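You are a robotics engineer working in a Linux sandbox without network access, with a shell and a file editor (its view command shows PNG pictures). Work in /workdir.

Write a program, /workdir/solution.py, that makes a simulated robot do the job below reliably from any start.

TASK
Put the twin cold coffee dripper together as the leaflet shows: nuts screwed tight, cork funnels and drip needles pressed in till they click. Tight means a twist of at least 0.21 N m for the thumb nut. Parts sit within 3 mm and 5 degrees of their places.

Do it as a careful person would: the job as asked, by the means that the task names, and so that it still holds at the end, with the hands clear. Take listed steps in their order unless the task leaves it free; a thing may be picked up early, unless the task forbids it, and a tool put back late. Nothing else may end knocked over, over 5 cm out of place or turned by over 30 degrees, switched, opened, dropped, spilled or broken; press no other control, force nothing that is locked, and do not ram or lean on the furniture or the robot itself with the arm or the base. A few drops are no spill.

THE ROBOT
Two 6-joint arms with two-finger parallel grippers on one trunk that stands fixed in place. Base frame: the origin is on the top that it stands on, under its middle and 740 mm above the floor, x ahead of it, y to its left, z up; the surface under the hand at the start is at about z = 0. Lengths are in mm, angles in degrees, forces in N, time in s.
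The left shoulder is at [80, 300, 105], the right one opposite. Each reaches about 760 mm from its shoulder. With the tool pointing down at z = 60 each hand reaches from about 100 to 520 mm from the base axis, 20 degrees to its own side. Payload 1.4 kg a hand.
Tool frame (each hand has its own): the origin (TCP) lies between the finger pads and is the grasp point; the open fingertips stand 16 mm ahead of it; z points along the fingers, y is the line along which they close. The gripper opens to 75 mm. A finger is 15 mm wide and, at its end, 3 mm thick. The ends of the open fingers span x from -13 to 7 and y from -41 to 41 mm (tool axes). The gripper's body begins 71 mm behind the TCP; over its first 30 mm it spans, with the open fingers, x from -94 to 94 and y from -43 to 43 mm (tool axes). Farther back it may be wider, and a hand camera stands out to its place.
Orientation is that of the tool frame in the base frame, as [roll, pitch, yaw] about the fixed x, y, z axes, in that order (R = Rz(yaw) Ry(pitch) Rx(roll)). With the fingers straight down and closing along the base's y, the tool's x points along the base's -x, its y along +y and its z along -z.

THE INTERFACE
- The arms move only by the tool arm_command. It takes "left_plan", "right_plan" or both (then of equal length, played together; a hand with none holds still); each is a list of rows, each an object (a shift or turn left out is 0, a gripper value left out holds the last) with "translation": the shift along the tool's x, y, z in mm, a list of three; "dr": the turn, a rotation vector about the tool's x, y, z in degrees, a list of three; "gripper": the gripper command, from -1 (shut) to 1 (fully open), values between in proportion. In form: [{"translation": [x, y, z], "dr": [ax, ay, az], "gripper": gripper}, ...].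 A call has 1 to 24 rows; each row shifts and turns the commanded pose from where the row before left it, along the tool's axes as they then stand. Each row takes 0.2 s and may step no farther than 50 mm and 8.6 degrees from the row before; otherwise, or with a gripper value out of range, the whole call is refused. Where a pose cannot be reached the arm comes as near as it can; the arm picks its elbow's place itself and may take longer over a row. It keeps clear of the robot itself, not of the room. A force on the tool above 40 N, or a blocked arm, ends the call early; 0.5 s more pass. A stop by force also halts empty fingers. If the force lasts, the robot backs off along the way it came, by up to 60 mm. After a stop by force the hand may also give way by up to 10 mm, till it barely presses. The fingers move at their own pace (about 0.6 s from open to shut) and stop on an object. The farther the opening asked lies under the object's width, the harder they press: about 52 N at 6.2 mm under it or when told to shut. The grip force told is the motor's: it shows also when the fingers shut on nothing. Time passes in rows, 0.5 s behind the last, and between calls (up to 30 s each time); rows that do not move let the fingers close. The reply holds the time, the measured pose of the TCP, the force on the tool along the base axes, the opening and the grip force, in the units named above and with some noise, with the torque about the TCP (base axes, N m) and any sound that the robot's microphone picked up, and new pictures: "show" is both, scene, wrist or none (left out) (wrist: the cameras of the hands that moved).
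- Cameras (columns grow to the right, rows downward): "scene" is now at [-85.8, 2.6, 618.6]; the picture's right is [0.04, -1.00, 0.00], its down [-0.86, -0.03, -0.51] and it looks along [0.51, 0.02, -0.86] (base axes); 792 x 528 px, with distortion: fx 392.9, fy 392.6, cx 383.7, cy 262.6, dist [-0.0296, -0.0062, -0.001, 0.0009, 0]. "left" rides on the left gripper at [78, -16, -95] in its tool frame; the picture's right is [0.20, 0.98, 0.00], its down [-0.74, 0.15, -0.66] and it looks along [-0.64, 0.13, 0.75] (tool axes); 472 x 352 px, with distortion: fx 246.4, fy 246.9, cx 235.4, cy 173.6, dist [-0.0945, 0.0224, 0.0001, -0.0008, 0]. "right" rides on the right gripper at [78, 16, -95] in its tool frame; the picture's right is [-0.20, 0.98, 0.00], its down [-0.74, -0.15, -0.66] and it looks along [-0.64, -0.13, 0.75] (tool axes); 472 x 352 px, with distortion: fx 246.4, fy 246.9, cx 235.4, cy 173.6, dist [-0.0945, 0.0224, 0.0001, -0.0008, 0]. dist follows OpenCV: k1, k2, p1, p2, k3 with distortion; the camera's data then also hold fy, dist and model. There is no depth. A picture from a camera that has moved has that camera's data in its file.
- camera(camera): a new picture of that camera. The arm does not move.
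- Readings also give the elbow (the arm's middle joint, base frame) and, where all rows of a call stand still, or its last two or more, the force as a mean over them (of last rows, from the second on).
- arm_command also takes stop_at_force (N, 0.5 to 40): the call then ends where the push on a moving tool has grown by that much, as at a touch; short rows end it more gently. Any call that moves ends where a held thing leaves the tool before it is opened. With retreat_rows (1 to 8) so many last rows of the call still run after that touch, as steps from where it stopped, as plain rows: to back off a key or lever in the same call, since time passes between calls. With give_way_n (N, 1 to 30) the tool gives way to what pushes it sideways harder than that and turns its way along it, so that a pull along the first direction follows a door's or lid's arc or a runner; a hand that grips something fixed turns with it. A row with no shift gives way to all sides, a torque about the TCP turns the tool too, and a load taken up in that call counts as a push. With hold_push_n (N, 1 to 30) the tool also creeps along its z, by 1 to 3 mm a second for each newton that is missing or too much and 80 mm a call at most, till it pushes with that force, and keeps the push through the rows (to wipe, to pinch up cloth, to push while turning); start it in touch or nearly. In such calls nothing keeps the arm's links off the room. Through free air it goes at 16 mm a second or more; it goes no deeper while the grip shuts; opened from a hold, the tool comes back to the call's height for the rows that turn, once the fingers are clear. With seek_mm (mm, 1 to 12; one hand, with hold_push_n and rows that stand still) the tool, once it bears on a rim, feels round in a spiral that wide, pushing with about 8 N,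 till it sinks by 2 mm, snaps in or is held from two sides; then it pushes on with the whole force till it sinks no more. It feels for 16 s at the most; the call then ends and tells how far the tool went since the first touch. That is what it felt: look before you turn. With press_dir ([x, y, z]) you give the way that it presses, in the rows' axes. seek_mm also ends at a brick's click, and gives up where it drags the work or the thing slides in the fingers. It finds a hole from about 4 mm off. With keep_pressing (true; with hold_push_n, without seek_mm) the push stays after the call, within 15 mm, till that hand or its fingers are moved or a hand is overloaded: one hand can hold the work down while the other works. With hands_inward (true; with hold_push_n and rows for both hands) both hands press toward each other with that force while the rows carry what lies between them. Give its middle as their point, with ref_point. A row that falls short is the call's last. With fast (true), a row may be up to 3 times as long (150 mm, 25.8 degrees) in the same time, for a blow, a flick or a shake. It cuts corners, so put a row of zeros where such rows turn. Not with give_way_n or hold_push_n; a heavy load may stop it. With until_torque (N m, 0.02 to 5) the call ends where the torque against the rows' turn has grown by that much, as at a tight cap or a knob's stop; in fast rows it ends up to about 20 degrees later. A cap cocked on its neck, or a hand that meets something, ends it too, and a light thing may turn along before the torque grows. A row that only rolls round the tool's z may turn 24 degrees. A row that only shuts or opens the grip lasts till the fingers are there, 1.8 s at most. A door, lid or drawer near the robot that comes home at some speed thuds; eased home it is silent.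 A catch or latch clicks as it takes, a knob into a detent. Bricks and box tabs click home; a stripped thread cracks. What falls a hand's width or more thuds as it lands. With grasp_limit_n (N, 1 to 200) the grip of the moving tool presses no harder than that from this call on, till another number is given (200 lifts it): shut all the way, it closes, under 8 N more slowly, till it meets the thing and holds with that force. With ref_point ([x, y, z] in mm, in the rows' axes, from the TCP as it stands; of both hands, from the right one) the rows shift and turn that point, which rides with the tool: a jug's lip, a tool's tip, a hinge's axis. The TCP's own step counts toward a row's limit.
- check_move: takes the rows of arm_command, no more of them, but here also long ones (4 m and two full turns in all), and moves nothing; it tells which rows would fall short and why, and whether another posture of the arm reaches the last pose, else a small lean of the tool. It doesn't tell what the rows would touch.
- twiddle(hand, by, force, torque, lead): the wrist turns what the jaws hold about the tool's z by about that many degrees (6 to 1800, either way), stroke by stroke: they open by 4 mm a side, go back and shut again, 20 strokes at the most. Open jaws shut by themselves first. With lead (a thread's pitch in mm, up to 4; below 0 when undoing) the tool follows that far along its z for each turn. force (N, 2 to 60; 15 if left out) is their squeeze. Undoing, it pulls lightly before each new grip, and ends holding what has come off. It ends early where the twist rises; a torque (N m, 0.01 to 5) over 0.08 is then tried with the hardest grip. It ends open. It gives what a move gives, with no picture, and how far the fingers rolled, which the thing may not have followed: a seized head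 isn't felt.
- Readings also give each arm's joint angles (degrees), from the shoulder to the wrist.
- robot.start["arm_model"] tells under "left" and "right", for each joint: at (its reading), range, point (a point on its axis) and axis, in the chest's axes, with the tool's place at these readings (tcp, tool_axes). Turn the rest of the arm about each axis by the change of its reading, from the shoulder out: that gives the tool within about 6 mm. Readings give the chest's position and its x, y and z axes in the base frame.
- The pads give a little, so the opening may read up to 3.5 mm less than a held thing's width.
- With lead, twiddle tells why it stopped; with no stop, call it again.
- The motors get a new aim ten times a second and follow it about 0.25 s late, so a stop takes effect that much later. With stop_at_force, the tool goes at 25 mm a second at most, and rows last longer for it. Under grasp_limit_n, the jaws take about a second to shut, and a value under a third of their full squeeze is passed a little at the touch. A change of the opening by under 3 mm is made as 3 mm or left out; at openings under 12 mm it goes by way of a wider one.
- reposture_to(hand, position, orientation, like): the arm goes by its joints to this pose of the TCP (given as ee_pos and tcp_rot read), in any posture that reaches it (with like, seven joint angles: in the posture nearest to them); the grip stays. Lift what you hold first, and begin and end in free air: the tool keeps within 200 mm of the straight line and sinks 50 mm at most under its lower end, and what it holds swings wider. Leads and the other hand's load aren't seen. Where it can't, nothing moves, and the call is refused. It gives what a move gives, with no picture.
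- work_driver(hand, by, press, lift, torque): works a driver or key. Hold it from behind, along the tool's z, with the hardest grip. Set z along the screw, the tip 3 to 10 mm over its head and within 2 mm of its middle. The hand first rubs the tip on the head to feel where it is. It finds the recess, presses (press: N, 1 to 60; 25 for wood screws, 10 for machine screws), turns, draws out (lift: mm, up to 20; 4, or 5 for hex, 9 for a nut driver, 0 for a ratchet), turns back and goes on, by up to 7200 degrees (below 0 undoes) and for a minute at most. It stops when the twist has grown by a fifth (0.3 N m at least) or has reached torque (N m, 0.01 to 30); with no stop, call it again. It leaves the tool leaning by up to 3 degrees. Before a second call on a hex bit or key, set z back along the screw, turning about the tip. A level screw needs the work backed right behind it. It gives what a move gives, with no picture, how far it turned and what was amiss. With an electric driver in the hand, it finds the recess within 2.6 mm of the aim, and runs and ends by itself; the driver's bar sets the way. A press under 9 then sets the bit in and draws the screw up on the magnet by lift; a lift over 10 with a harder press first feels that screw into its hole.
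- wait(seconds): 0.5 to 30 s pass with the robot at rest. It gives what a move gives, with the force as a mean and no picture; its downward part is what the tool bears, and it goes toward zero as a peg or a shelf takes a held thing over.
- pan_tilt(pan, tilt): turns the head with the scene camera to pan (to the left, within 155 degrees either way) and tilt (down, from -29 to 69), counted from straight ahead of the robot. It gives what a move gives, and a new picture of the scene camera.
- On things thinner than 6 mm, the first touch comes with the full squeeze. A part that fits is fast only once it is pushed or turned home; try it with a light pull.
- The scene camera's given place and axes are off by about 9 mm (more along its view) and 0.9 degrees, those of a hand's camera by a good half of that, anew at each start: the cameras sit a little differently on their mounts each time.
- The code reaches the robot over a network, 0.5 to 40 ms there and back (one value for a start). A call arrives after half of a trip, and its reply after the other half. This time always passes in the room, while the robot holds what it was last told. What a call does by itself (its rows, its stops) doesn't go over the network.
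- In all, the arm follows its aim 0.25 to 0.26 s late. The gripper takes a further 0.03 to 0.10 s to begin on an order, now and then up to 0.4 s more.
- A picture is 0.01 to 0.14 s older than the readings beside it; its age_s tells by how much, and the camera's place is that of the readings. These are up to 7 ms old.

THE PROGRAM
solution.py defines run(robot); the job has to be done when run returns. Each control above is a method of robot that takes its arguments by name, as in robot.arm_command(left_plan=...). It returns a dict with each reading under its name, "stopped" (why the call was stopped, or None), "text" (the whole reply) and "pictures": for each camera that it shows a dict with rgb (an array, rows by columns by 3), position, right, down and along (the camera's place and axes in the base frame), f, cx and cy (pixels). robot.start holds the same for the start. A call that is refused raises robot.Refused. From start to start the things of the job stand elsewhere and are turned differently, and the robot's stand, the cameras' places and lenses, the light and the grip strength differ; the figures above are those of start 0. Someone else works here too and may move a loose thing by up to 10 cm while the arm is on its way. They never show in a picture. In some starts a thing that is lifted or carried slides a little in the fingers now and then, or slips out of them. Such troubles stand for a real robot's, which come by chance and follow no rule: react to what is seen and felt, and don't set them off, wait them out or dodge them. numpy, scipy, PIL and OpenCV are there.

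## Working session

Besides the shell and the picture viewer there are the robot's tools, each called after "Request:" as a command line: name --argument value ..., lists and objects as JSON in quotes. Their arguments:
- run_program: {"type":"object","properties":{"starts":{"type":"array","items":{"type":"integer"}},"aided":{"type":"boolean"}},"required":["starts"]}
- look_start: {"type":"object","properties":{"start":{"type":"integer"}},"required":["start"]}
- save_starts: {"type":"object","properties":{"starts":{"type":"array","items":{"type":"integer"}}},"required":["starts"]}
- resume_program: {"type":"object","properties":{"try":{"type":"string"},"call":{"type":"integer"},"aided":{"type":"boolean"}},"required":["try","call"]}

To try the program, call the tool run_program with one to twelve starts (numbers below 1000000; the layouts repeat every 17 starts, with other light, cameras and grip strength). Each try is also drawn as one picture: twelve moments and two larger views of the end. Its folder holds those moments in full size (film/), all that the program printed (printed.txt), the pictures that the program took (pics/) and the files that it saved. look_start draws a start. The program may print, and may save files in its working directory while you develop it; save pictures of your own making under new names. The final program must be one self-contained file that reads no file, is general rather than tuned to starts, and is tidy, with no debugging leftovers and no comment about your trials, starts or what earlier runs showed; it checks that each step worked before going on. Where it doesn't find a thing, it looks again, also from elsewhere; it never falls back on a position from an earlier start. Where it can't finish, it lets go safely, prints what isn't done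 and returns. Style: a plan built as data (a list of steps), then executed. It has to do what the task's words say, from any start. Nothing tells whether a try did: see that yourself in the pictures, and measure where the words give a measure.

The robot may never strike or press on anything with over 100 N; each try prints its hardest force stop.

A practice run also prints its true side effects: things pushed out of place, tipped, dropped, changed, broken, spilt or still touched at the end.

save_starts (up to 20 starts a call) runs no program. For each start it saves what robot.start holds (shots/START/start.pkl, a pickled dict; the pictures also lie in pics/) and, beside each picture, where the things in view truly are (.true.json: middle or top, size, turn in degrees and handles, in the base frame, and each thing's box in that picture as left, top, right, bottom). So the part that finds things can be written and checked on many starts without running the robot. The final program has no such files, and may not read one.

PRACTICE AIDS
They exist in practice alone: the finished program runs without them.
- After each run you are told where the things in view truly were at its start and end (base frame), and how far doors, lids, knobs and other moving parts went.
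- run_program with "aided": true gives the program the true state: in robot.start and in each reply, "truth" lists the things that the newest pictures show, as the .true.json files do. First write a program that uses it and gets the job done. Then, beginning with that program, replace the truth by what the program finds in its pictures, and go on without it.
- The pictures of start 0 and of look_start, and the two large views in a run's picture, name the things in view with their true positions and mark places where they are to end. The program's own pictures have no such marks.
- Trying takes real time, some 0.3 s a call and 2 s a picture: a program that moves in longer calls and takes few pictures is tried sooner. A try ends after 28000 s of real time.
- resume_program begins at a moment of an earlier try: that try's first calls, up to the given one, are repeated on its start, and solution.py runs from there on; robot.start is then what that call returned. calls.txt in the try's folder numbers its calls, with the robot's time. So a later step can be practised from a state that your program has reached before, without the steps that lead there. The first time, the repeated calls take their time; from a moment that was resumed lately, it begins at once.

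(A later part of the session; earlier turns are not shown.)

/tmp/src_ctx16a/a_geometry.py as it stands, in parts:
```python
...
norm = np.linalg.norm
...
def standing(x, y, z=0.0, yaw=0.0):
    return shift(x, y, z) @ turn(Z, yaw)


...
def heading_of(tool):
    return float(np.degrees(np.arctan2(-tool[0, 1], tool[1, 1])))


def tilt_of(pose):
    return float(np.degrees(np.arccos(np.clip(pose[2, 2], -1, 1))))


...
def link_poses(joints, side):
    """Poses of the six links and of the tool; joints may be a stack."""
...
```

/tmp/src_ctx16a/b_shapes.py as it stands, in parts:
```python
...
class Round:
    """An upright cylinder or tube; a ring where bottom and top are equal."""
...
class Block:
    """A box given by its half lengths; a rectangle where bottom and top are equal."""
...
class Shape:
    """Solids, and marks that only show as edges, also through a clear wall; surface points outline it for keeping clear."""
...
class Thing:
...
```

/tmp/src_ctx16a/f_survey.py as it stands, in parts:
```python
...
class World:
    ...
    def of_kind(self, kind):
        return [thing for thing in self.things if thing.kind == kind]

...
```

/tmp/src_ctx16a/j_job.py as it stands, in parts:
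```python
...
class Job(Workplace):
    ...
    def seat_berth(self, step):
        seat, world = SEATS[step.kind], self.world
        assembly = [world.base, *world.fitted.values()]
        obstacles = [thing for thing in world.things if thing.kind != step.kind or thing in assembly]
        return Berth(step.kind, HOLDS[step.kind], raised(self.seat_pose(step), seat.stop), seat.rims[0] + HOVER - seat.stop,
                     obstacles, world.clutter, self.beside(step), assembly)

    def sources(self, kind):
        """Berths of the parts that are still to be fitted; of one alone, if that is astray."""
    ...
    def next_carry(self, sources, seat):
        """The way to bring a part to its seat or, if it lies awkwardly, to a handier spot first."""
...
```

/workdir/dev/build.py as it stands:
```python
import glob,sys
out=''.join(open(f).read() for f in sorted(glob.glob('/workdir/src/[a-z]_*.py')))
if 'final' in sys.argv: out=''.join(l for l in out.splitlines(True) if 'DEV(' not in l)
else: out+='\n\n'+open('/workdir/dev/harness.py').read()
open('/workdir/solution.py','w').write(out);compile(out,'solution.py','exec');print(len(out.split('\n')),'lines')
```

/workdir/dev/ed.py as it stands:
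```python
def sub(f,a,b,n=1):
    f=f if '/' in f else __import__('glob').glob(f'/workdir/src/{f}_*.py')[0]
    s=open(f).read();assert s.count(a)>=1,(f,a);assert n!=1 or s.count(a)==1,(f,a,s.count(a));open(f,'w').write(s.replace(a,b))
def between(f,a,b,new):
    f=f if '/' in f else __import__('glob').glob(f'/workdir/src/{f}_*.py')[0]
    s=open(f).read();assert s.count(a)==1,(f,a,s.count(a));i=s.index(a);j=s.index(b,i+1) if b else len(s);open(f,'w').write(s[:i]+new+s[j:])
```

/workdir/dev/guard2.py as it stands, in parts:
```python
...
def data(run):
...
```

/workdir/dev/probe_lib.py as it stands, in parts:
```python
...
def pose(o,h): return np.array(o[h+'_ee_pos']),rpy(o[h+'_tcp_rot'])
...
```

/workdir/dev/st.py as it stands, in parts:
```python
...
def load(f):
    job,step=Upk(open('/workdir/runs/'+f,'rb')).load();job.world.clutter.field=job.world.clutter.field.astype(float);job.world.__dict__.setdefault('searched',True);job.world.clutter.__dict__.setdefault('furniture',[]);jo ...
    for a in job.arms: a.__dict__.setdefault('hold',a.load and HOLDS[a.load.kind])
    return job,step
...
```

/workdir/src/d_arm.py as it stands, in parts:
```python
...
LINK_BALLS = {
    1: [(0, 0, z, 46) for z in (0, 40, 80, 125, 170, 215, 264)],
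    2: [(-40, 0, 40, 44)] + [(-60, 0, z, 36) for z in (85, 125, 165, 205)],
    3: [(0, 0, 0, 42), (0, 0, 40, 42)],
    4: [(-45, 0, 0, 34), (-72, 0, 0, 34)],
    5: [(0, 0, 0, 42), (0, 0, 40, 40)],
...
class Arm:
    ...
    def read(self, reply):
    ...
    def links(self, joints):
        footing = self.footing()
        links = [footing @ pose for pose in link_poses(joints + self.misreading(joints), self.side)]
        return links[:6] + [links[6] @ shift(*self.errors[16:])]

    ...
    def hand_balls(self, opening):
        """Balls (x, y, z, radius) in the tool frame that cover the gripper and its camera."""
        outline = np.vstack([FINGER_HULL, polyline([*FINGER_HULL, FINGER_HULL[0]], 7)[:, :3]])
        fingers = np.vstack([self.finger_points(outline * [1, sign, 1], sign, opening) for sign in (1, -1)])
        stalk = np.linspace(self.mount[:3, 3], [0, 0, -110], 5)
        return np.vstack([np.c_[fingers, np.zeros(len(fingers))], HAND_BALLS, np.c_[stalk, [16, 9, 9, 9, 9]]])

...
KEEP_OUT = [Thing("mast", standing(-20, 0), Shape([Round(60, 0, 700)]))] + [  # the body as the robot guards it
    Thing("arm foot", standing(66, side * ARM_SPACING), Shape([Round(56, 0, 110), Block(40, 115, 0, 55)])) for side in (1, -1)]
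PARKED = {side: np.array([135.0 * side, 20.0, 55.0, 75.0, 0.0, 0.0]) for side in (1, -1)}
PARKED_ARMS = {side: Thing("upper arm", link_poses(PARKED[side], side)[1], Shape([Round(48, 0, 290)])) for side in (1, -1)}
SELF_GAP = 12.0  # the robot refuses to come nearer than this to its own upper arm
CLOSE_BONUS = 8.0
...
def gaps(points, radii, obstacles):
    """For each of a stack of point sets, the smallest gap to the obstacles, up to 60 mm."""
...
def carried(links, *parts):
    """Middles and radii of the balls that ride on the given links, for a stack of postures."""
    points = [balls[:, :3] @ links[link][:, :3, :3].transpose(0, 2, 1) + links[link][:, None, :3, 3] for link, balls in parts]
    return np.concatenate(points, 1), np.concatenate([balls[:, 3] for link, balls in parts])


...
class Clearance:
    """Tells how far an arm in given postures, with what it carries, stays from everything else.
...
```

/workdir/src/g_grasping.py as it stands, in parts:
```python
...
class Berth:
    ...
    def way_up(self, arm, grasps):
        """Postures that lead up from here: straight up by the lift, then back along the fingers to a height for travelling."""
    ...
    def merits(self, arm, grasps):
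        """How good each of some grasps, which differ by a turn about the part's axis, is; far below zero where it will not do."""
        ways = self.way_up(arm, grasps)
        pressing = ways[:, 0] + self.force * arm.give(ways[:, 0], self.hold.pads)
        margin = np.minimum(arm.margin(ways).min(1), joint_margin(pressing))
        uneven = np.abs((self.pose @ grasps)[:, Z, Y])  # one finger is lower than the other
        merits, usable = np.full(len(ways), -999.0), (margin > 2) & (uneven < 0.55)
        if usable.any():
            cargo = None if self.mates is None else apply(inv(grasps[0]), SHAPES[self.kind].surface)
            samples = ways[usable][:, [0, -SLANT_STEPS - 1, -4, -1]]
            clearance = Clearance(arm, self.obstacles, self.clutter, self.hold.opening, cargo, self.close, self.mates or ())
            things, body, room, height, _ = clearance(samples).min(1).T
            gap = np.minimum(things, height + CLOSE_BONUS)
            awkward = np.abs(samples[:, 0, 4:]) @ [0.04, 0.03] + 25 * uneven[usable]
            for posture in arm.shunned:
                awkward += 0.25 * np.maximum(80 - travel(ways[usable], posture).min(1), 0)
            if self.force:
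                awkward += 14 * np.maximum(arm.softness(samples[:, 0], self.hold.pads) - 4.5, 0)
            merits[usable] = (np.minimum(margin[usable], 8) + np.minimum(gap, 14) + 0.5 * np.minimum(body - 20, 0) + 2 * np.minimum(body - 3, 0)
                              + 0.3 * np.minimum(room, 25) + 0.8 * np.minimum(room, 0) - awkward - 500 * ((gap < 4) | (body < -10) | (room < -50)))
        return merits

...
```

```bash
cd /workdir; export OMP_NUM_THREADS=1 OPENBLAS_NUM_THREADS=1; python3 dev/build.py; cat > /tmp/g3.py <<'E'
exec(open('/workdir/dev/st.py').read())
import time,sys
np.set_printoptions(precision=1,suppress=True,linewidth=200)
for f in ('060_start67/state_211.pkl','058_start65/state_241.pkl'):
  job,step=load(f)
  for a in job.arms: a.shunned=[];print(a.name,a.errors)
  print(step,[t.foot for t in job.world.of_kind('nut')])
  for it in range(4):
    t=time.time()
    src=job.sources('nut');seat=job.seat_berth(step)
    try: c=job.next_carry(src,seat)
    except Trouble as e: print(e);break
    arm=c.arm
    way=c.source.way_up(c.arm,c.grasp)
    sh=arm.shunned;arm.shunned=[]
    cl=Clearance(arm,c.source.obstacles,c.source.clutter,46,None,c.source.close)
    g=cl(way);arm.shunned=sh
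    print(round(c.merit,1),arm.name,'lean',round(180-tilt_of(c.grasp)),'head',round(heading_of(c.source.pose@c.grasp)),'to',c.target.pose[:3,3],'gaps',g.min(0),'t',round(time.time()-t,1), way[0])
    k=np.flatnonzero(g[:,1]<4)
    arm.shunned.append(way[min(k.max()+1,len(way)-1) if len(k) else 0])
E
python3 /tmp/g3.py; grep -n "take\|TROUBLE" runs/060_start67/log.txt | tail -24
```

```text
2612 lines
left [-0.1  0.4  0.2  2.3 -1.   2.3 11.  -4.8 -1.1 -0.2 -0.8 -0.1 -0.   0.   0.1 -0.2  0.4 -0.3 -0. ]
right [-0.3 -0.1 -0.1  3.5 -0.2 -1.  12.  -2.3  0.1 -0.2 -0.  -0.2 -0.  -0.   0.1  0.1 -0.5  0.4  1.9]
fit the right nut [array([145.1, 266.4,   0. ]), array([368.9, 383.1, 136. ])]
21.7 left lean 15 head 20 to [260. 540.   0.] gaps [12.  -3.9 60.   6.5  6.5] t 1.8 [  0.5 -14.5 146.   60.5   5.8 -21.5]
17.5 left lean 10 head 20 to [240. 480.   0.] gaps [18.5 -5.4 60.   5.8  5.8] t 2.0 [ -1.4 -20.8 147.9  59.9   4.5 -23.7]
14.3 left lean 20 head 30 to [240. 480.   0.] gaps [ 6.  -3.7 60.   6.3  6.3] t 3.1 [  7.6 -10.  145.2  61.3   8.3 -23.8]
13.2 right lean 30 head -40 to [140. -80.   0.] gaps [10.9 -3.2 21.6  5.3  5.3] t 3.6 [ 71.4  59.5  47.7  56.4 -27.9 114.8]
right [ 0.4 -0.  -0.2 -0.8  0.4 -3.3  2.4 -1.9 -1.  -0.2 -0.2  0.2 -0.  -0.   0.   0.2  0.3 -0.5 -1.4]
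left [ 0.2  0.2  0.1 -0.4 -1.1  2.  -0.  -7.3  0.6  0.1 -0.4  0.2 -0.   0.  -0.  -0.1  0.6  0.  -1.3]
fit the right nut [array([369.3, 383.4, 136. ]), array([126.9, 251.7,   0. ])]
29.1 right lean 30 head -30 to [240. -60.   0.] gaps [17.8  1.4 32.   5.3  5.3] t 2.7 [ 70.   65.1  37.3  71.4 -30.3 105.5]
17.7 right lean 38 head 140 to [140. 120.   0.] gaps [16.1 -3.6 57.9  1.6  1.6] t 3.7 [ 75.9  56.9  46.2  57.4 -34.3 -54.3]
12.6 right lean 38 head 130 to [140. 120.   0.] gaps [17.7 -5.6 60.   1.6  1.6] t 5.7 [ 76.7  50.6  58.5  45.1 -30.2 -42.6]
10.6 right lean 46 head 130 to [160. 180.   0.] gaps [ 4.6 -5.2 60.   1.4  1.4] t 6.1 [ 74.6  46.   70.4  32.2 -36.9 -41.1]
88:take flask [131.03 -33.22  -0.  ] left 58.73 15.0 -80.0 to [368.64 318.07  19.  ] 0.0
137:take flask [278.73 642.63  -0.  ] left 49.89 22.0 10.0 to [368.22 218.07  19.  ] 0.0
187:take cork [406.81 -25.98   0.  ] left 56.41 10.0 -20.0 to [368.64 318.07  88.5 ] 0.0
260:take cork [305.61 550.2    0.  ] left 51.73 22.0 50.0 to [368.22 218.07  88.5 ] 0.0
335:take leg [488.47 317.55   4.  ] left 56.3 18.0 -0.01 to [368.92 383.07   8.  ] 0.0
388:take leg [488.41 217.58   4.  ] left 55.48 18.0 -0.05 to [367.95 153.07   8.  ] 0.0
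440:take shelf [243.35 268.43  12.  ] left 45.33 25.0 -90.23 to [368.43 268.07 126.  ] 0.0
491:take nut [407.07 548.02   0.  ] left 49.51 22.0 20.0 to [368.92 383.07 142.  ] 0.0
626:take nut [145.08 266.35   0.  ] right 31.31 38.0 130.0 to [460. -40.   0.] 0.0
638:TROUBLE fit the right nut the right arm fell short
642:TROUBLE fit the right nut the right arm was stopped in row 1 (right hand): the arm was blocked (arm near the robot's body); the commanded pose is now the measured one
646:take nut [142.27 269.31   0.  ] right 32.29 38.0 120.0 to [460. -40.   0.] 0.0
657:TROUBLE fit the right nut the right arm fell short
662:take nut [140.7  270.91   0.  ] right 31.19 46.0 110.0 to [460. -40.   0.] 0.0
673:take nut [143.87 273.48   0.  ] right 28.15 46.0 100.0 to [460. -40.   0.] 0.0
680:TROUBLE fit the right nut the right arm fell short
685:take nut [141.79 273.33   0.  ] right 27.23 46.0 120.0 to [460. -40.   0.] 0.0
699:TROUBLE fit the right nut the right arm fell short
703:TROUBLE fit the right nut the right arm fell short
707:take nut [138.97 274.36   0.  ] right 28.92 30.0 -40.0 to [400. -40.   0.] 0.0
713:take nut [146.9  268.55   0.  ] right 29.73 38.0 90.0 to [460. -40.   0.] 0.0
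720:TROUBLE fit the right nut the right arm fell short
725:take nut [142.84 272.6    0.  ] right 25.34 38.0 110.0 to [460. -40.   0.] 0.0
737:TROUBLE fit the right nut the right arm fell short
```

```bash
cd /workdir; export OMP_NUM_THREADS=1 OPENBLAS_NUM_THREADS=1; cat > /tmp/g4.py <<'E'
exec(open('/workdir/dev/guard2.py').read().split("if __name__")[0])
D=data('061_start65')+data('059_start65')
J=np.array([d[0] for d in D]);OP=np.array([d[1] for d in D]);BAD=np.array([d[2] for d in D])>0
names=[];T=np.zeros((len(J),0))
cols={}
for op in set(OP):
    s=OP==op;links=link_poses(J[s],-1);H=arm.hand_balls(op)
    groups={'tip':H[(H[:,3]==0)&(H[:,2]>-15)],'fin':H[(H[:,3]==0)&(H[:,2]<=-15)],'palm':H[H[:,3]==21],'cam':H[(H[:,3]>0)&(H[:,3]<20)]}
    parts={k:carried(links,(6,v)) for k,v in groups.items()}
    parts['limb']=carried(links,*[(l,np.array(b,float)) for l,b in LINK_BALLS.items() if l>1])
    obs={'mast':KEEP_OUT[0]}
    for nm,y in (('own',-300),('oth',300)):
        obs[nm+'cyl']=Thing('a',standing(66,y),Shape([Round(56,0,110)]));obs[nm+'box']=Thing('a',standing(66,y),Shape([Block(40,115,0,55)]))
    for pn,p in parts.items():
        for on,o in obs.items(): cols.setdefault(pn+'-'+on,np.zeros(len(J)))[s]=gaps(*p,[o])
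        if pn!='limb':
            along,offset=links[1][:,None,:3,2],p[0]-links[1][:,None,:3,3]
            beside=offset-along*np.clip((offset*along).sum(-1,keepdims=True),0,264)
            cols.setdefault(pn+'-upper',np.zeros(len(J)))[s]=(norm(beside,axis=-1)-p[1]).min(1)-58
names=list(cols);T=np.array([cols[n] for n in names]).T
arg=T.argmin(1);g=T.min(1)
for k,n in enumerate(names):
    s=(arg==k)&(g<8)
    if s.sum()>3: print(n.ljust(14),' '.join(f'{a}:{BAD[s&(g>=a)&(g<a+4)].sum()}/{(s&(g>=a)&(g<a+4)).sum()}' for a in range(-32,8,4)),' min ok',np.sort(T[~BAD,k])[:4])
E
python3 /tmp/g4.py
```

```text
tip-mast       -32:0/0 -28:0/0 -24:0/0 -20:1/1 -16:1/1 -12:0/1 -8:0/1 -4:1/1 0:0/0 4:1/3  min ok [-10.7  -5.2  -2.4  -2. ]
tip-owncyl     -32:0/0 -28:0/0 -24:0/0 -20:0/0 -16:0/0 -12:0/0 -8:0/6 -4:0/5 0:0/1 4:0/4  min ok [-7.8 -7.8 -7.8 -5. ]
tip-ownbox     -32:0/0 -28:0/0 -24:0/0 -20:0/0 -16:6/9 -12:5/12 -8:14/24 -4:2/23 0:0/30 4:0/34  min ok [-15.8 -13.7 -12.9 -11.1]
tip-othcyl     -32:0/0 -28:0/0 -24:0/0 -20:0/0 -16:0/0 -12:0/3 -8:1/3 -4:1/11 0:0/8 4:0/11  min ok [-12.  -11.3  -8.9  -8.8]
tip-othbox     -32:0/0 -28:0/0 -24:0/0 -20:2/2 -16:2/6 -12:9/14 -8:38/61 -4:39/125 0:8/64 4:0/66  min ok [-14.3 -13.9 -13.9 -13.9]
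tip-upper      -32:0/0 -28:0/0 -24:0/0 -20:0/0 -16:0/0 -12:0/4 -8:0/15 -4:0/17 0:0/19 4:0/20  min ok [-11.7 -11.6 -11.5 -10.9]
fin-mast       -32:0/1 -28:0/2 -24:0/5 -20:1/15 -16:2/28 -12:2/26 -8:3/26 -4:4/29 0:4/34 4:2/41  min ok [-29.8 -26.8 -26.  -25.7]
fin-ownbox     -32:0/0 -28:0/0 -24:0/0 -20:0/0 -16:0/0 -12:2/3 -8:9/14 -4:2/23 0:2/37 4:0/29  min ok [-10.8  -7.4  -7.3  -6.4]
fin-othcyl     -32:0/0 -28:1/2 -24:1/1 -20:3/5 -16:3/6 -12:5/10 -8:6/26 -4:1/26 0:0/21 4:0/13  min ok [-24.1 -18.1 -18.1 -16.8]
fin-othbox     -32:0/0 -28:0/0 -24:0/0 -20:0/0 -16:0/0 -12:0/1 -8:6/11 -4:10/27 0:7/34 4:1/36  min ok [-8.8 -6.7 -6.5 -5.6]
fin-upper      -32:0/0 -28:0/0 -24:8/8 -20:26/26 -16:25/44 -12:20/89 -8:8/133 -4:8/140 0:0/189 4:0/159  min ok [-14.4 -14.1 -13.1 -13.1]
palm-mast      -32:0/0 -28:0/0 -24:0/0 -20:0/2 -16:1/9 -12:5/34 -8:2/47 -4:1/22 0:0/16 4:1/48  min ok [-24.5 -18.2 -18.1 -18. ]
palm-othcyl    -32:0/0 -28:0/0 -24:3/4 -20:2/3 -16:3/6 -12:4/5 -8:0/4 -4:1/3 0:0/5 4:0/2  min ok [-23.1 -17.8 -12.9 -12.8]
palm-upper     -32:0/0 -28:0/0 -24:0/0 -20:0/0 -16:0/0 -12:1/6 -8:2/10 -4:0/15 0:0/1 4:0/3  min ok [-9.5 -9.3 -8.8 -8.8]
cam-mast       -32:0/1 -28:0/3 -24:1/13 -20:0/28 -16:2/27 -12:1/25 -8:0/15 -4:1/24 0:1/36 4:0/19  min ok [-40.1 -32.8 -32.6 -28.3]
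cam-owncyl     -32:0/0 -28:0/0 -24:0/0 -20:0/0 -16:0/0 -12:0/0 -8:0/0 -4:0/1 0:0/0 4:0/7  min ok [-2.5 -2.5 -2.5 -2.5]
cam-ownbox     -32:0/0 -28:0/0 -24:0/0 -20:1/1 -16:1/1 -12:3/5 -8:4/15 -4:0/13 0:0/13 4:0/17  min ok [-8.3 -8.3 -7.8 -7.7]
cam-othbox     -32:0/0 -28:0/0 -24:0/0 -20:1/1 -16:0/0 -12:0/1 -8:0/0 -4:0/2 0:0/1 4:0/1  min ok [-10.6  -6.   -2.3  -2.3]
cam-upper      -32:30/30 -28:25/53 -24:24/82 -20:13/65 -16:24/105 -12:13/107 -8:10/116 -4:1/115 0:0/113 4:0/101  min ok [-27.7 -27.7 -26.7 -26.7]
limb-mast      -32:2/11 -28:0/6 -24:0/17 -20:2/18 -16:3/28 -12:4/70 -8:4/74 -4:6/74 0:2/75 4:1/71  min ok [-52.8 -46.6 -44.7 -40.6]
```

```bash
cd /workdir; export OMP_NUM_THREADS=1 OPENBLAS_NUM_THREADS=1; cat > /tmp/e1.py <<'E'
exec(open('/workdir/dev/ed.py').read())
sub('d',"Block(40, 115, 0, 55)","Block(43, 118, 0, 58)")
sub('d',"SELF_GAP = 12.0","SELF_GAP = 8.0")
sub('g',"2 * np.minimum(body - 3, 0)","2 * np.minimum(body - 1, 0)")
E
python3 /tmp/e1.py; python3 dev/build.py; python3 /tmp/g3.py; cat src/e*
```

```text
2612 lines
left [-0.1  0.4  0.2  2.3 -1.   2.3 11.  -4.8 -1.1 -0.2 -0.8 -0.1 -0.   0.   0.1 -0.2  0.4 -0.3 -0. ]
right [-0.3 -0.1 -0.1  3.5 -0.2 -1.  12.  -2.3  0.1 -0.2 -0.  -0.2 -0.  -0.   0.1  0.1 -0.5  0.4  1.9]
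fit the right nut [array([145.1, 266.4,   0. ]), array([368.9, 383.1, 136. ])]
35.7 left lean 15 head 20 to [260. 540.   0.] gaps [12.   0.1 60.   6.5  6.5] t 1.3 [  0.5 -14.5 146.   60.5   5.8 -21.5]
30.4 left lean 10 head 20 to [260. 540.   0.] gaps [18.5 -1.4 60.   5.8  5.8] t 0.7 [ -1.4 -20.8 147.9  59.9   4.5 -23.7]
27.2 left lean 20 head 30 to [260. 540.   0.] gaps [ 6.   0.3 60.   6.3  6.3] t 0.8 [  7.6 -10.  145.2  61.3   8.3 -23.8]
17.6 left lean 0 head 10 to [240. 480.   0.] gaps [18.7 -8.6 60.   4.5  4.5] t 1.4 [-10.1 -32.6 151.1  59.1   0.9 -22.6]
right [ 0.4 -0.  -0.2 -0.8  0.4 -3.3  2.4 -1.9 -1.  -0.2 -0.2  0.2 -0.  -0.   0.   0.2  0.3 -0.5 -1.4]
left [ 0.2  0.2  0.1 -0.4 -1.1  2.  -0.  -7.3  0.6  0.1 -0.4  0.2 -0.   0.  -0.  -0.1  0.6  0.  -1.3]
fit the right nut [array([369.3, 383.4, 136. ]), array([126.9, 251.7,   0. ])]
25.6 right lean 30 head -30 to [240. -60.   0.] gaps [17.8 -1.6 32.   5.3  5.3] t 1.8 [ 70.   65.1  37.3  71.4 -30.3 105.5]
14.2 right lean 38 head 140 to [140. 120.   0.] gaps [16.1 -6.6 57.9  1.6  1.6] t 3.6 [ 75.9  56.9  46.2  57.4 -34.3 -54.3]
9.1 right lean 38 head 130 to [140. 120.   0.] gaps [17.7 -8.6 60.   1.6  1.6] t 5.2 [ 76.7  50.6  58.5  45.1 -30.2 -42.6]
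7.0 right lean 38 head 120 to [140. 120.   0.] gaps [17.7 -9.9 60.   1.6  1.6] t 5.5 [ 77.7  46.5  66.7  36.1 -25.  -31.7]


# ---------------------------------------------------------------------------
# Finding things in a picture by their colour and their edges
# ---------------------------------------------------------------------------
def ring(radius, *heights):
    return np.array([(radius * np.cos(a), radius * np.sin(a), z) for z in heights for a in np.arange(0, 2 * np.pi, 0.9)])


def strips(x, y, z):
    return np.array([(a, b, z) for a in (-x, x) for b in np.linspace(-y, y, 4)], float)


@dataclass(frozen=True)
class Look:
    """Points on a thing, and the colour that they show in the terms of View.colours()."""
    probes: np.ndarray
    colour: tuple
    spread: tuple
    brass: bool = False


BRASS_GLINT = (0.45, 0.08, 0.45), (0.25, 0.12, 0.25)
LOOKS = {
    "base": Look(strips(42, 132, 24), (-0.41, -0.01, -0.01), (0.15, 0.03, 0.03)),
    "shelf": Look(strips(24, 122, 10), (-0.38, 0.24, 0.17), (0.25, 0.07, 0.08)),
    "leg rack": Look(strips(28, 25, 18), (-0.20, 0.27, 0.44), (0.30, 0.06, 0.12)),
    "needle rack": Look(strips(9, 38, 24), (-0.17, 0.27, 0.43), (0.30, 0.06, 0.12)),
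    "leg": Look(ring(4, 35, 95), (-1.05, 0.32, 0.30), (0.45, 0.09, 0.10)),
    "needle": Look(ring(2, 78), (-0.90, 1.17, 0.14), (0.50, 0.35, 0.20)),
    "tank": Look(ring(18, 25, 75), (-0.75, -0.33, -0.29), (0.35, 0.12, 0.12)),
    "cork": Look(ring(19, 15), (0.07, 0.235, 0.435), (0.25, 0.05, 0.07)),
    "filter": Look(ring(16, 3), (-0.30, 0.23, 0.82), (0.35, 0.07, 0.25), brass=True),
    "nut": Look(ring(8, 15), (-0.20, 0.22, 0.87), (0.55, 0.08, 0.22), brass=True),
    "lid": Look(ring(19, 15), (-0.88, 0.02, 0.0), (0.35, 0.05, 0.05)),
    "cup": Look(ring(17, 30, 55), (-0.30, 0.008, 0.01), (0.70, 0.025, 0.035)),
    "flask": Look(ring(16, 12, 50), (-0.17, -0.038, 0.03), (0.25, 0.02, 0.025)),
}


def likeness(colours, kind):
    look = LOOKS[kind]
    shades = [(look.colour, look.spread)] + [BRASS_GLINT] * look.brass
    return np.exp(-0.5 * np.min([(((colours - np.float32(mean)) / np.float32(spread)) ** 2).sum(-1) for mean, spread in shades], 0))


def candidates(view, tint, kind, stance, places, tiles):
    """The best place in each tile of the picture for a thing in one stance, as (score, pose)."""
    probes = apply(stance, LOOKS[kind].probes)
    keep = np.flatnonzero(sum(sample(tint, view.project(places + probe)) for probe in probes[::3]) > 0.25 * len(probes[::3]))
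    colour = sample(tint, view.project(places[keep, None] + probes)).mean(1)
    keep, colour = keep[colour > 0.3], colour[colour > 0.3]
    found = []
    for tile in np.unique(tiles[keep]):
        here = tiles[keep] == tile
        spots = places[keep[here]]
        middle = spots.mean(0)
        thing = Thing(kind, shift(*middle) @ stance)
        spacing = max(thing.shape.extent / 14, 4 * norm(middle - view.eye) / view.focal[0])
        points, directions = thing.edges(view.eye, spacing)
        scores = view.alignment(points + (spots - middle)[:, None], view.normals(points, directions)).mean(1) * np.sqrt(colour[here])
        found.append((scores.max(), shift(*spots[scores.argmax()]) @ stance))
    return found


def credit_for(view, tint, thing, others):
    """From 0 to 1, how well a picture bears a thing out; None if too little of it shows."""
    probes = apply(thing.pose, LOOKS[thing.kind].probes)
    shown = view.unhidden(probes, others)
    if shown.mean() < 0.4 or len(view.visible_edges(thing, others)[0]) < 12:
        return None
    colour = sample(tint, view.project(probes[shown])).mean()
    return view.bears_out(thing, others) * max(colour, 0.12) ** 0.25  # in the hand's shadow the colour tells little


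def opaque(things, but=None):
    return [thing for thing in things if thing is not but and not thing.shape.clear]


def refit(view, tint, thing, others, spread=4.0):
    """Move a thing onto its edges, keeping its level, and tell its credit."""
    others, level = opaque(others, thing), thing.foot[2]
    if credit_for(view, tint, thing, others) is None:
        return None
    align([view], [thing], others, shift(*thing.middle), [spread, spread, min(spread * thing.shape.extent / 60, 5), 0, 0, 3 * thing.directed],
          (4, 3, 2, 1.5), search=spread > 4)
    credit, sight = credit_for(view, tint, thing, others), thing.middle - view.eye
    thing.pose = shift(*(level - thing.foot[2]) * np.r_[sight[:2] / min(sight[2], -0.5 * norm(sight)), 1]) @ thing.pose
    return credit


def find(view, colours, kind, stances, wanted, others, most=6):
    """Things of a kind that the picture shows with their middles where wanted() holds, best first, as (credit, thing)."""
    view, tint = view.suited_to(kind), likeness(colours, kind)
    pixels = view.pixel_grid(2)
    pixels = pixels[sample(cv2.dilate(tint, np.ones((15, 15))), pixels) > 0.2]
    found, levels = [], {}
    for stance in stances if len(pixels) else ():
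        middle = apply(stance, LOOKS[kind].probes.mean(0)).round()
        if middle[2] not in levels:
            middles = view.on_level(pixels, middle[2])
            keep = on_table(middles)
            keep[keep] = wanted(middles[keep]) & view.shows(middles[keep])
            levels[middle[2]] = middles[keep], (pixels[keep] // 48) @ [1, 100]
        middles, tiles = levels[middle[2]]
        found += candidates(view, tint, kind, stance, middles - middle, tiles)
    things = []
    for score, pose in sorted(found, key=lambda item: -item[0]):
        if len(things) < most and all(norm(pose[:3, 3] - thing.foot) > 15 for thing in things):
            things.append(Thing(kind, pose))
    return sorted([(refit(view, tint, thing, others) or 0.0, thing) for thing in things], key=lambda item: -item[0])


def pinpoint(views, thing, others):
    """The pose of a thing in terms of the arm that took some pictures of it, whose idea of the table's level may be off."""
    seen = thing.close_up()
    align([view.suited_to(thing.kind) for view in views], [seen], [other for other in others if other is not thing],
          shift(*thing.middle), [3, 3, 1.2, 0, 0, 2 * thing.directed], (4, 3, 2, 1.5), search=thing.shape.clear)
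    DEV("pinpoint", seen.foot - thing.foot)
    return seen.pose


# ---------------------------------------------------------------------------
# Things that have fallen, or have slid between the fingers
# ---------------------------------------------------------------------------
FALLEN_TILTS = {"flask": (90, 180), "cork": (85, 180), "leg": (90,), "nut": (90, 180), "cup": (74, 90, 180), "filter": (107,),
                "tank": (90, 180), "needle": (91.5,), "lid": (85, 180)}  # each kind is laid down at the first of its tilts
DISCS = ("cork", "lid")  # laid down on their edge, these tip over onto their foot


def resting(kind, tilt, yaw, level=0.0):
    """The pose of a thing that rests on a level, with its middle over the origin."""
    thing = Thing(kind, turn(Z, yaw) @ turn(X, tilt))
    return shift(*-thing.middle[:2], level - apply(thing.pose, thing.shape.surface)[:, 2].min() * (tilt > 0)) @ thing.pose


def all_stances(kind, level):
    """The ways in which a thing may have come to rest."""
    shape = SHAPES[kind]
    step = 5 if shape.extent > 100 else 10
    return ([resting(kind, 0, yaw, level) for yaw in range(0, 1 if shape.round else 180, step)]
            + [resting(kind, tilt, yaw, level) for tilt in FALLEN_TILTS.get(kind, ()) for yaw in range(0, 360 if tilt < 180 else 1, step)])


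def closed_end(view, thing):
    """Above zero where a glass vessel is more tinted at its foot, as it is by its bottom, than at its mouth."""
    discs = [apply(thing.pose, np.vstack([ring(radius, z) for radius in (5, 10, 15, 19)])) for z in (1, thing.shape.height - 1)]
    if not all(view.shows(disc).mean() > 0.5 for disc in discs):
        return 0.0
    colours, tint = view.colours([])[..., 1:], np.array(LOOKS[thing.kind].colour[1:])
    foot, mouth = (np.median(sample(colours, view.project(disc[view.shows(disc)])) @ tint) / (tint @ tint) for disc in discs)
    return foot - mouth


def fit_freely(views, thing, others):
    """A copy of a thing in the pose that fits some pictures best: tilted as it is thought to be, unless it clearly is not."""
    views, frame, trials = [view.suited_to(thing.kind) for view in views], shift(*thing.middle), []
    for yaw in (0,) if thing.upright else (0, 180):  # a lying thing may be the other way round
        for spread, trust in ([4, 4, 1.5, 0, 0, 4 * thing.directed], 1.08), ([4, 4, 4, 4, 4, 4], 1), ([7, 7, 8, 12, 12, 6], 1):
            trial = thing.close_up(frame @ turn(Z, yaw) @ inv(frame) @ thing.pose)
            align(views, [trial], others, frame, np.minimum(spread, 700 / thing.shape.extent), (4, 3, 2, 1.5), search=True)
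            support = sum(view.support(trial, others) for view in views)
            tint = sum(closed_end(view, trial) for view in views if thing.shape.clear and not thing.upright)
            trials.append((trust * (support + 60) + 40 * tint, trial))
            DEV("free", yaw, trial.middle, tilt_of(trial.pose), support, tint)
    return Thing(thing.kind, max(trials, key=lambda trial: trial[0])[1].pose)


def correct_way_up(views, thing, others):
    """Take a thing that stands on one end to stand on the other, if some pictures clearly speak for that; tells whether they do."""
    if 180 not in FALLEN_TILTS.get(thing.kind, ()) or abs(thing.pose[Z, Z]) < 0.9:
        return False
    views, others, fits = [view.suited_to(thing.kind) for view in views], [other for other in others if other is not thing], []
    turned = thing.pose @ shift(z=thing.shape.height) @ turn(X, 180)
    for trial in thing.close_up(), thing.close_up(turned):
        align(views, [trial], others, shift(*trial.middle), [3, 3, 1.2, 0, 0, 0], (4, 3, 2, 1.5), search=True)
        fits.append(np.sum([(view.support(trial, others), view.bears_out(trial, others)) for view in views], 0))
    DEV("way up", tilt_of(thing.pose), *fits)
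    if (fits[1] > fits[0] * [1, 1.05] + [32, 0]).all():
        thing.pose = turned
    return thing.pose is turned


def overall_credit(views, thing, others):
    credits = [credit_for(view.suited_to(thing.kind), likeness(view.colours(others), thing.kind), thing, opaque(others)) for view in views]
    return np.mean([credit for credit in credits if credit is not None] or [0.0])


def find_slide(view, thing, pads, others):
    """A copy of a held thing where it would be had it slid down or swung between the pads, and what speaks for that."""
    view, axis, across = view.suited_to(thing.kind), thing.pose[:3, 2], pads[:3, 1]
    frame = shift(*pads[:3, 3])
    frame[:3, :3] = Rotation.from_matrix(np.c_[np.cross(across, axis), across, axis]).as_matrix()
    reach = min(34, thing.shape.height + 6 - (pads[:3, 3] - thing.foot) @ axis)
    steps = np.array([(aside, 0, -down, 0, swing, 0) for aside in (-2, 0, 2) for down in np.arange(-4, max(reach, 4)) for swing in range(-14, 15, 2)])
    rates = view.rate(*thing.edges(view.eye, np.clip(thing.shape.extent / 50, 1.2, 3)), frame, steps, 1.0)

    def slight(step):
        return (np.abs(step[..., 2]) < 2.8) & (np.abs(step[..., 4]) < 3.5)

    def fitted(choice):
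        start = steps[np.where(choice, rates, -np.inf).argmax()]
        choice &= norm((steps - start) / [5, 1, 3, 1, 5, 1], axis=1) > 1
        trial = Thing(thing.kind, frame @ nudge(start) @ inv(frame) @ thing.pose)
        step = start + align([view], [trial], others, frame, [0.6, 0.5, 0.6, 0.5, 1, 0.5], (2, 1.5))
        return view.support(trial, others), step, trial

    steady, others_left = fitted(slight(steps)), ~slight(steps)
    support, step, slid = max((fitted(others_left) for _ in range(3)), key=lambda fit: fit[0])
    DEV("inhand", steady[1], steady[0], step, support)
    return slid, 0.0 if slight(step) else support - steady[0]
```

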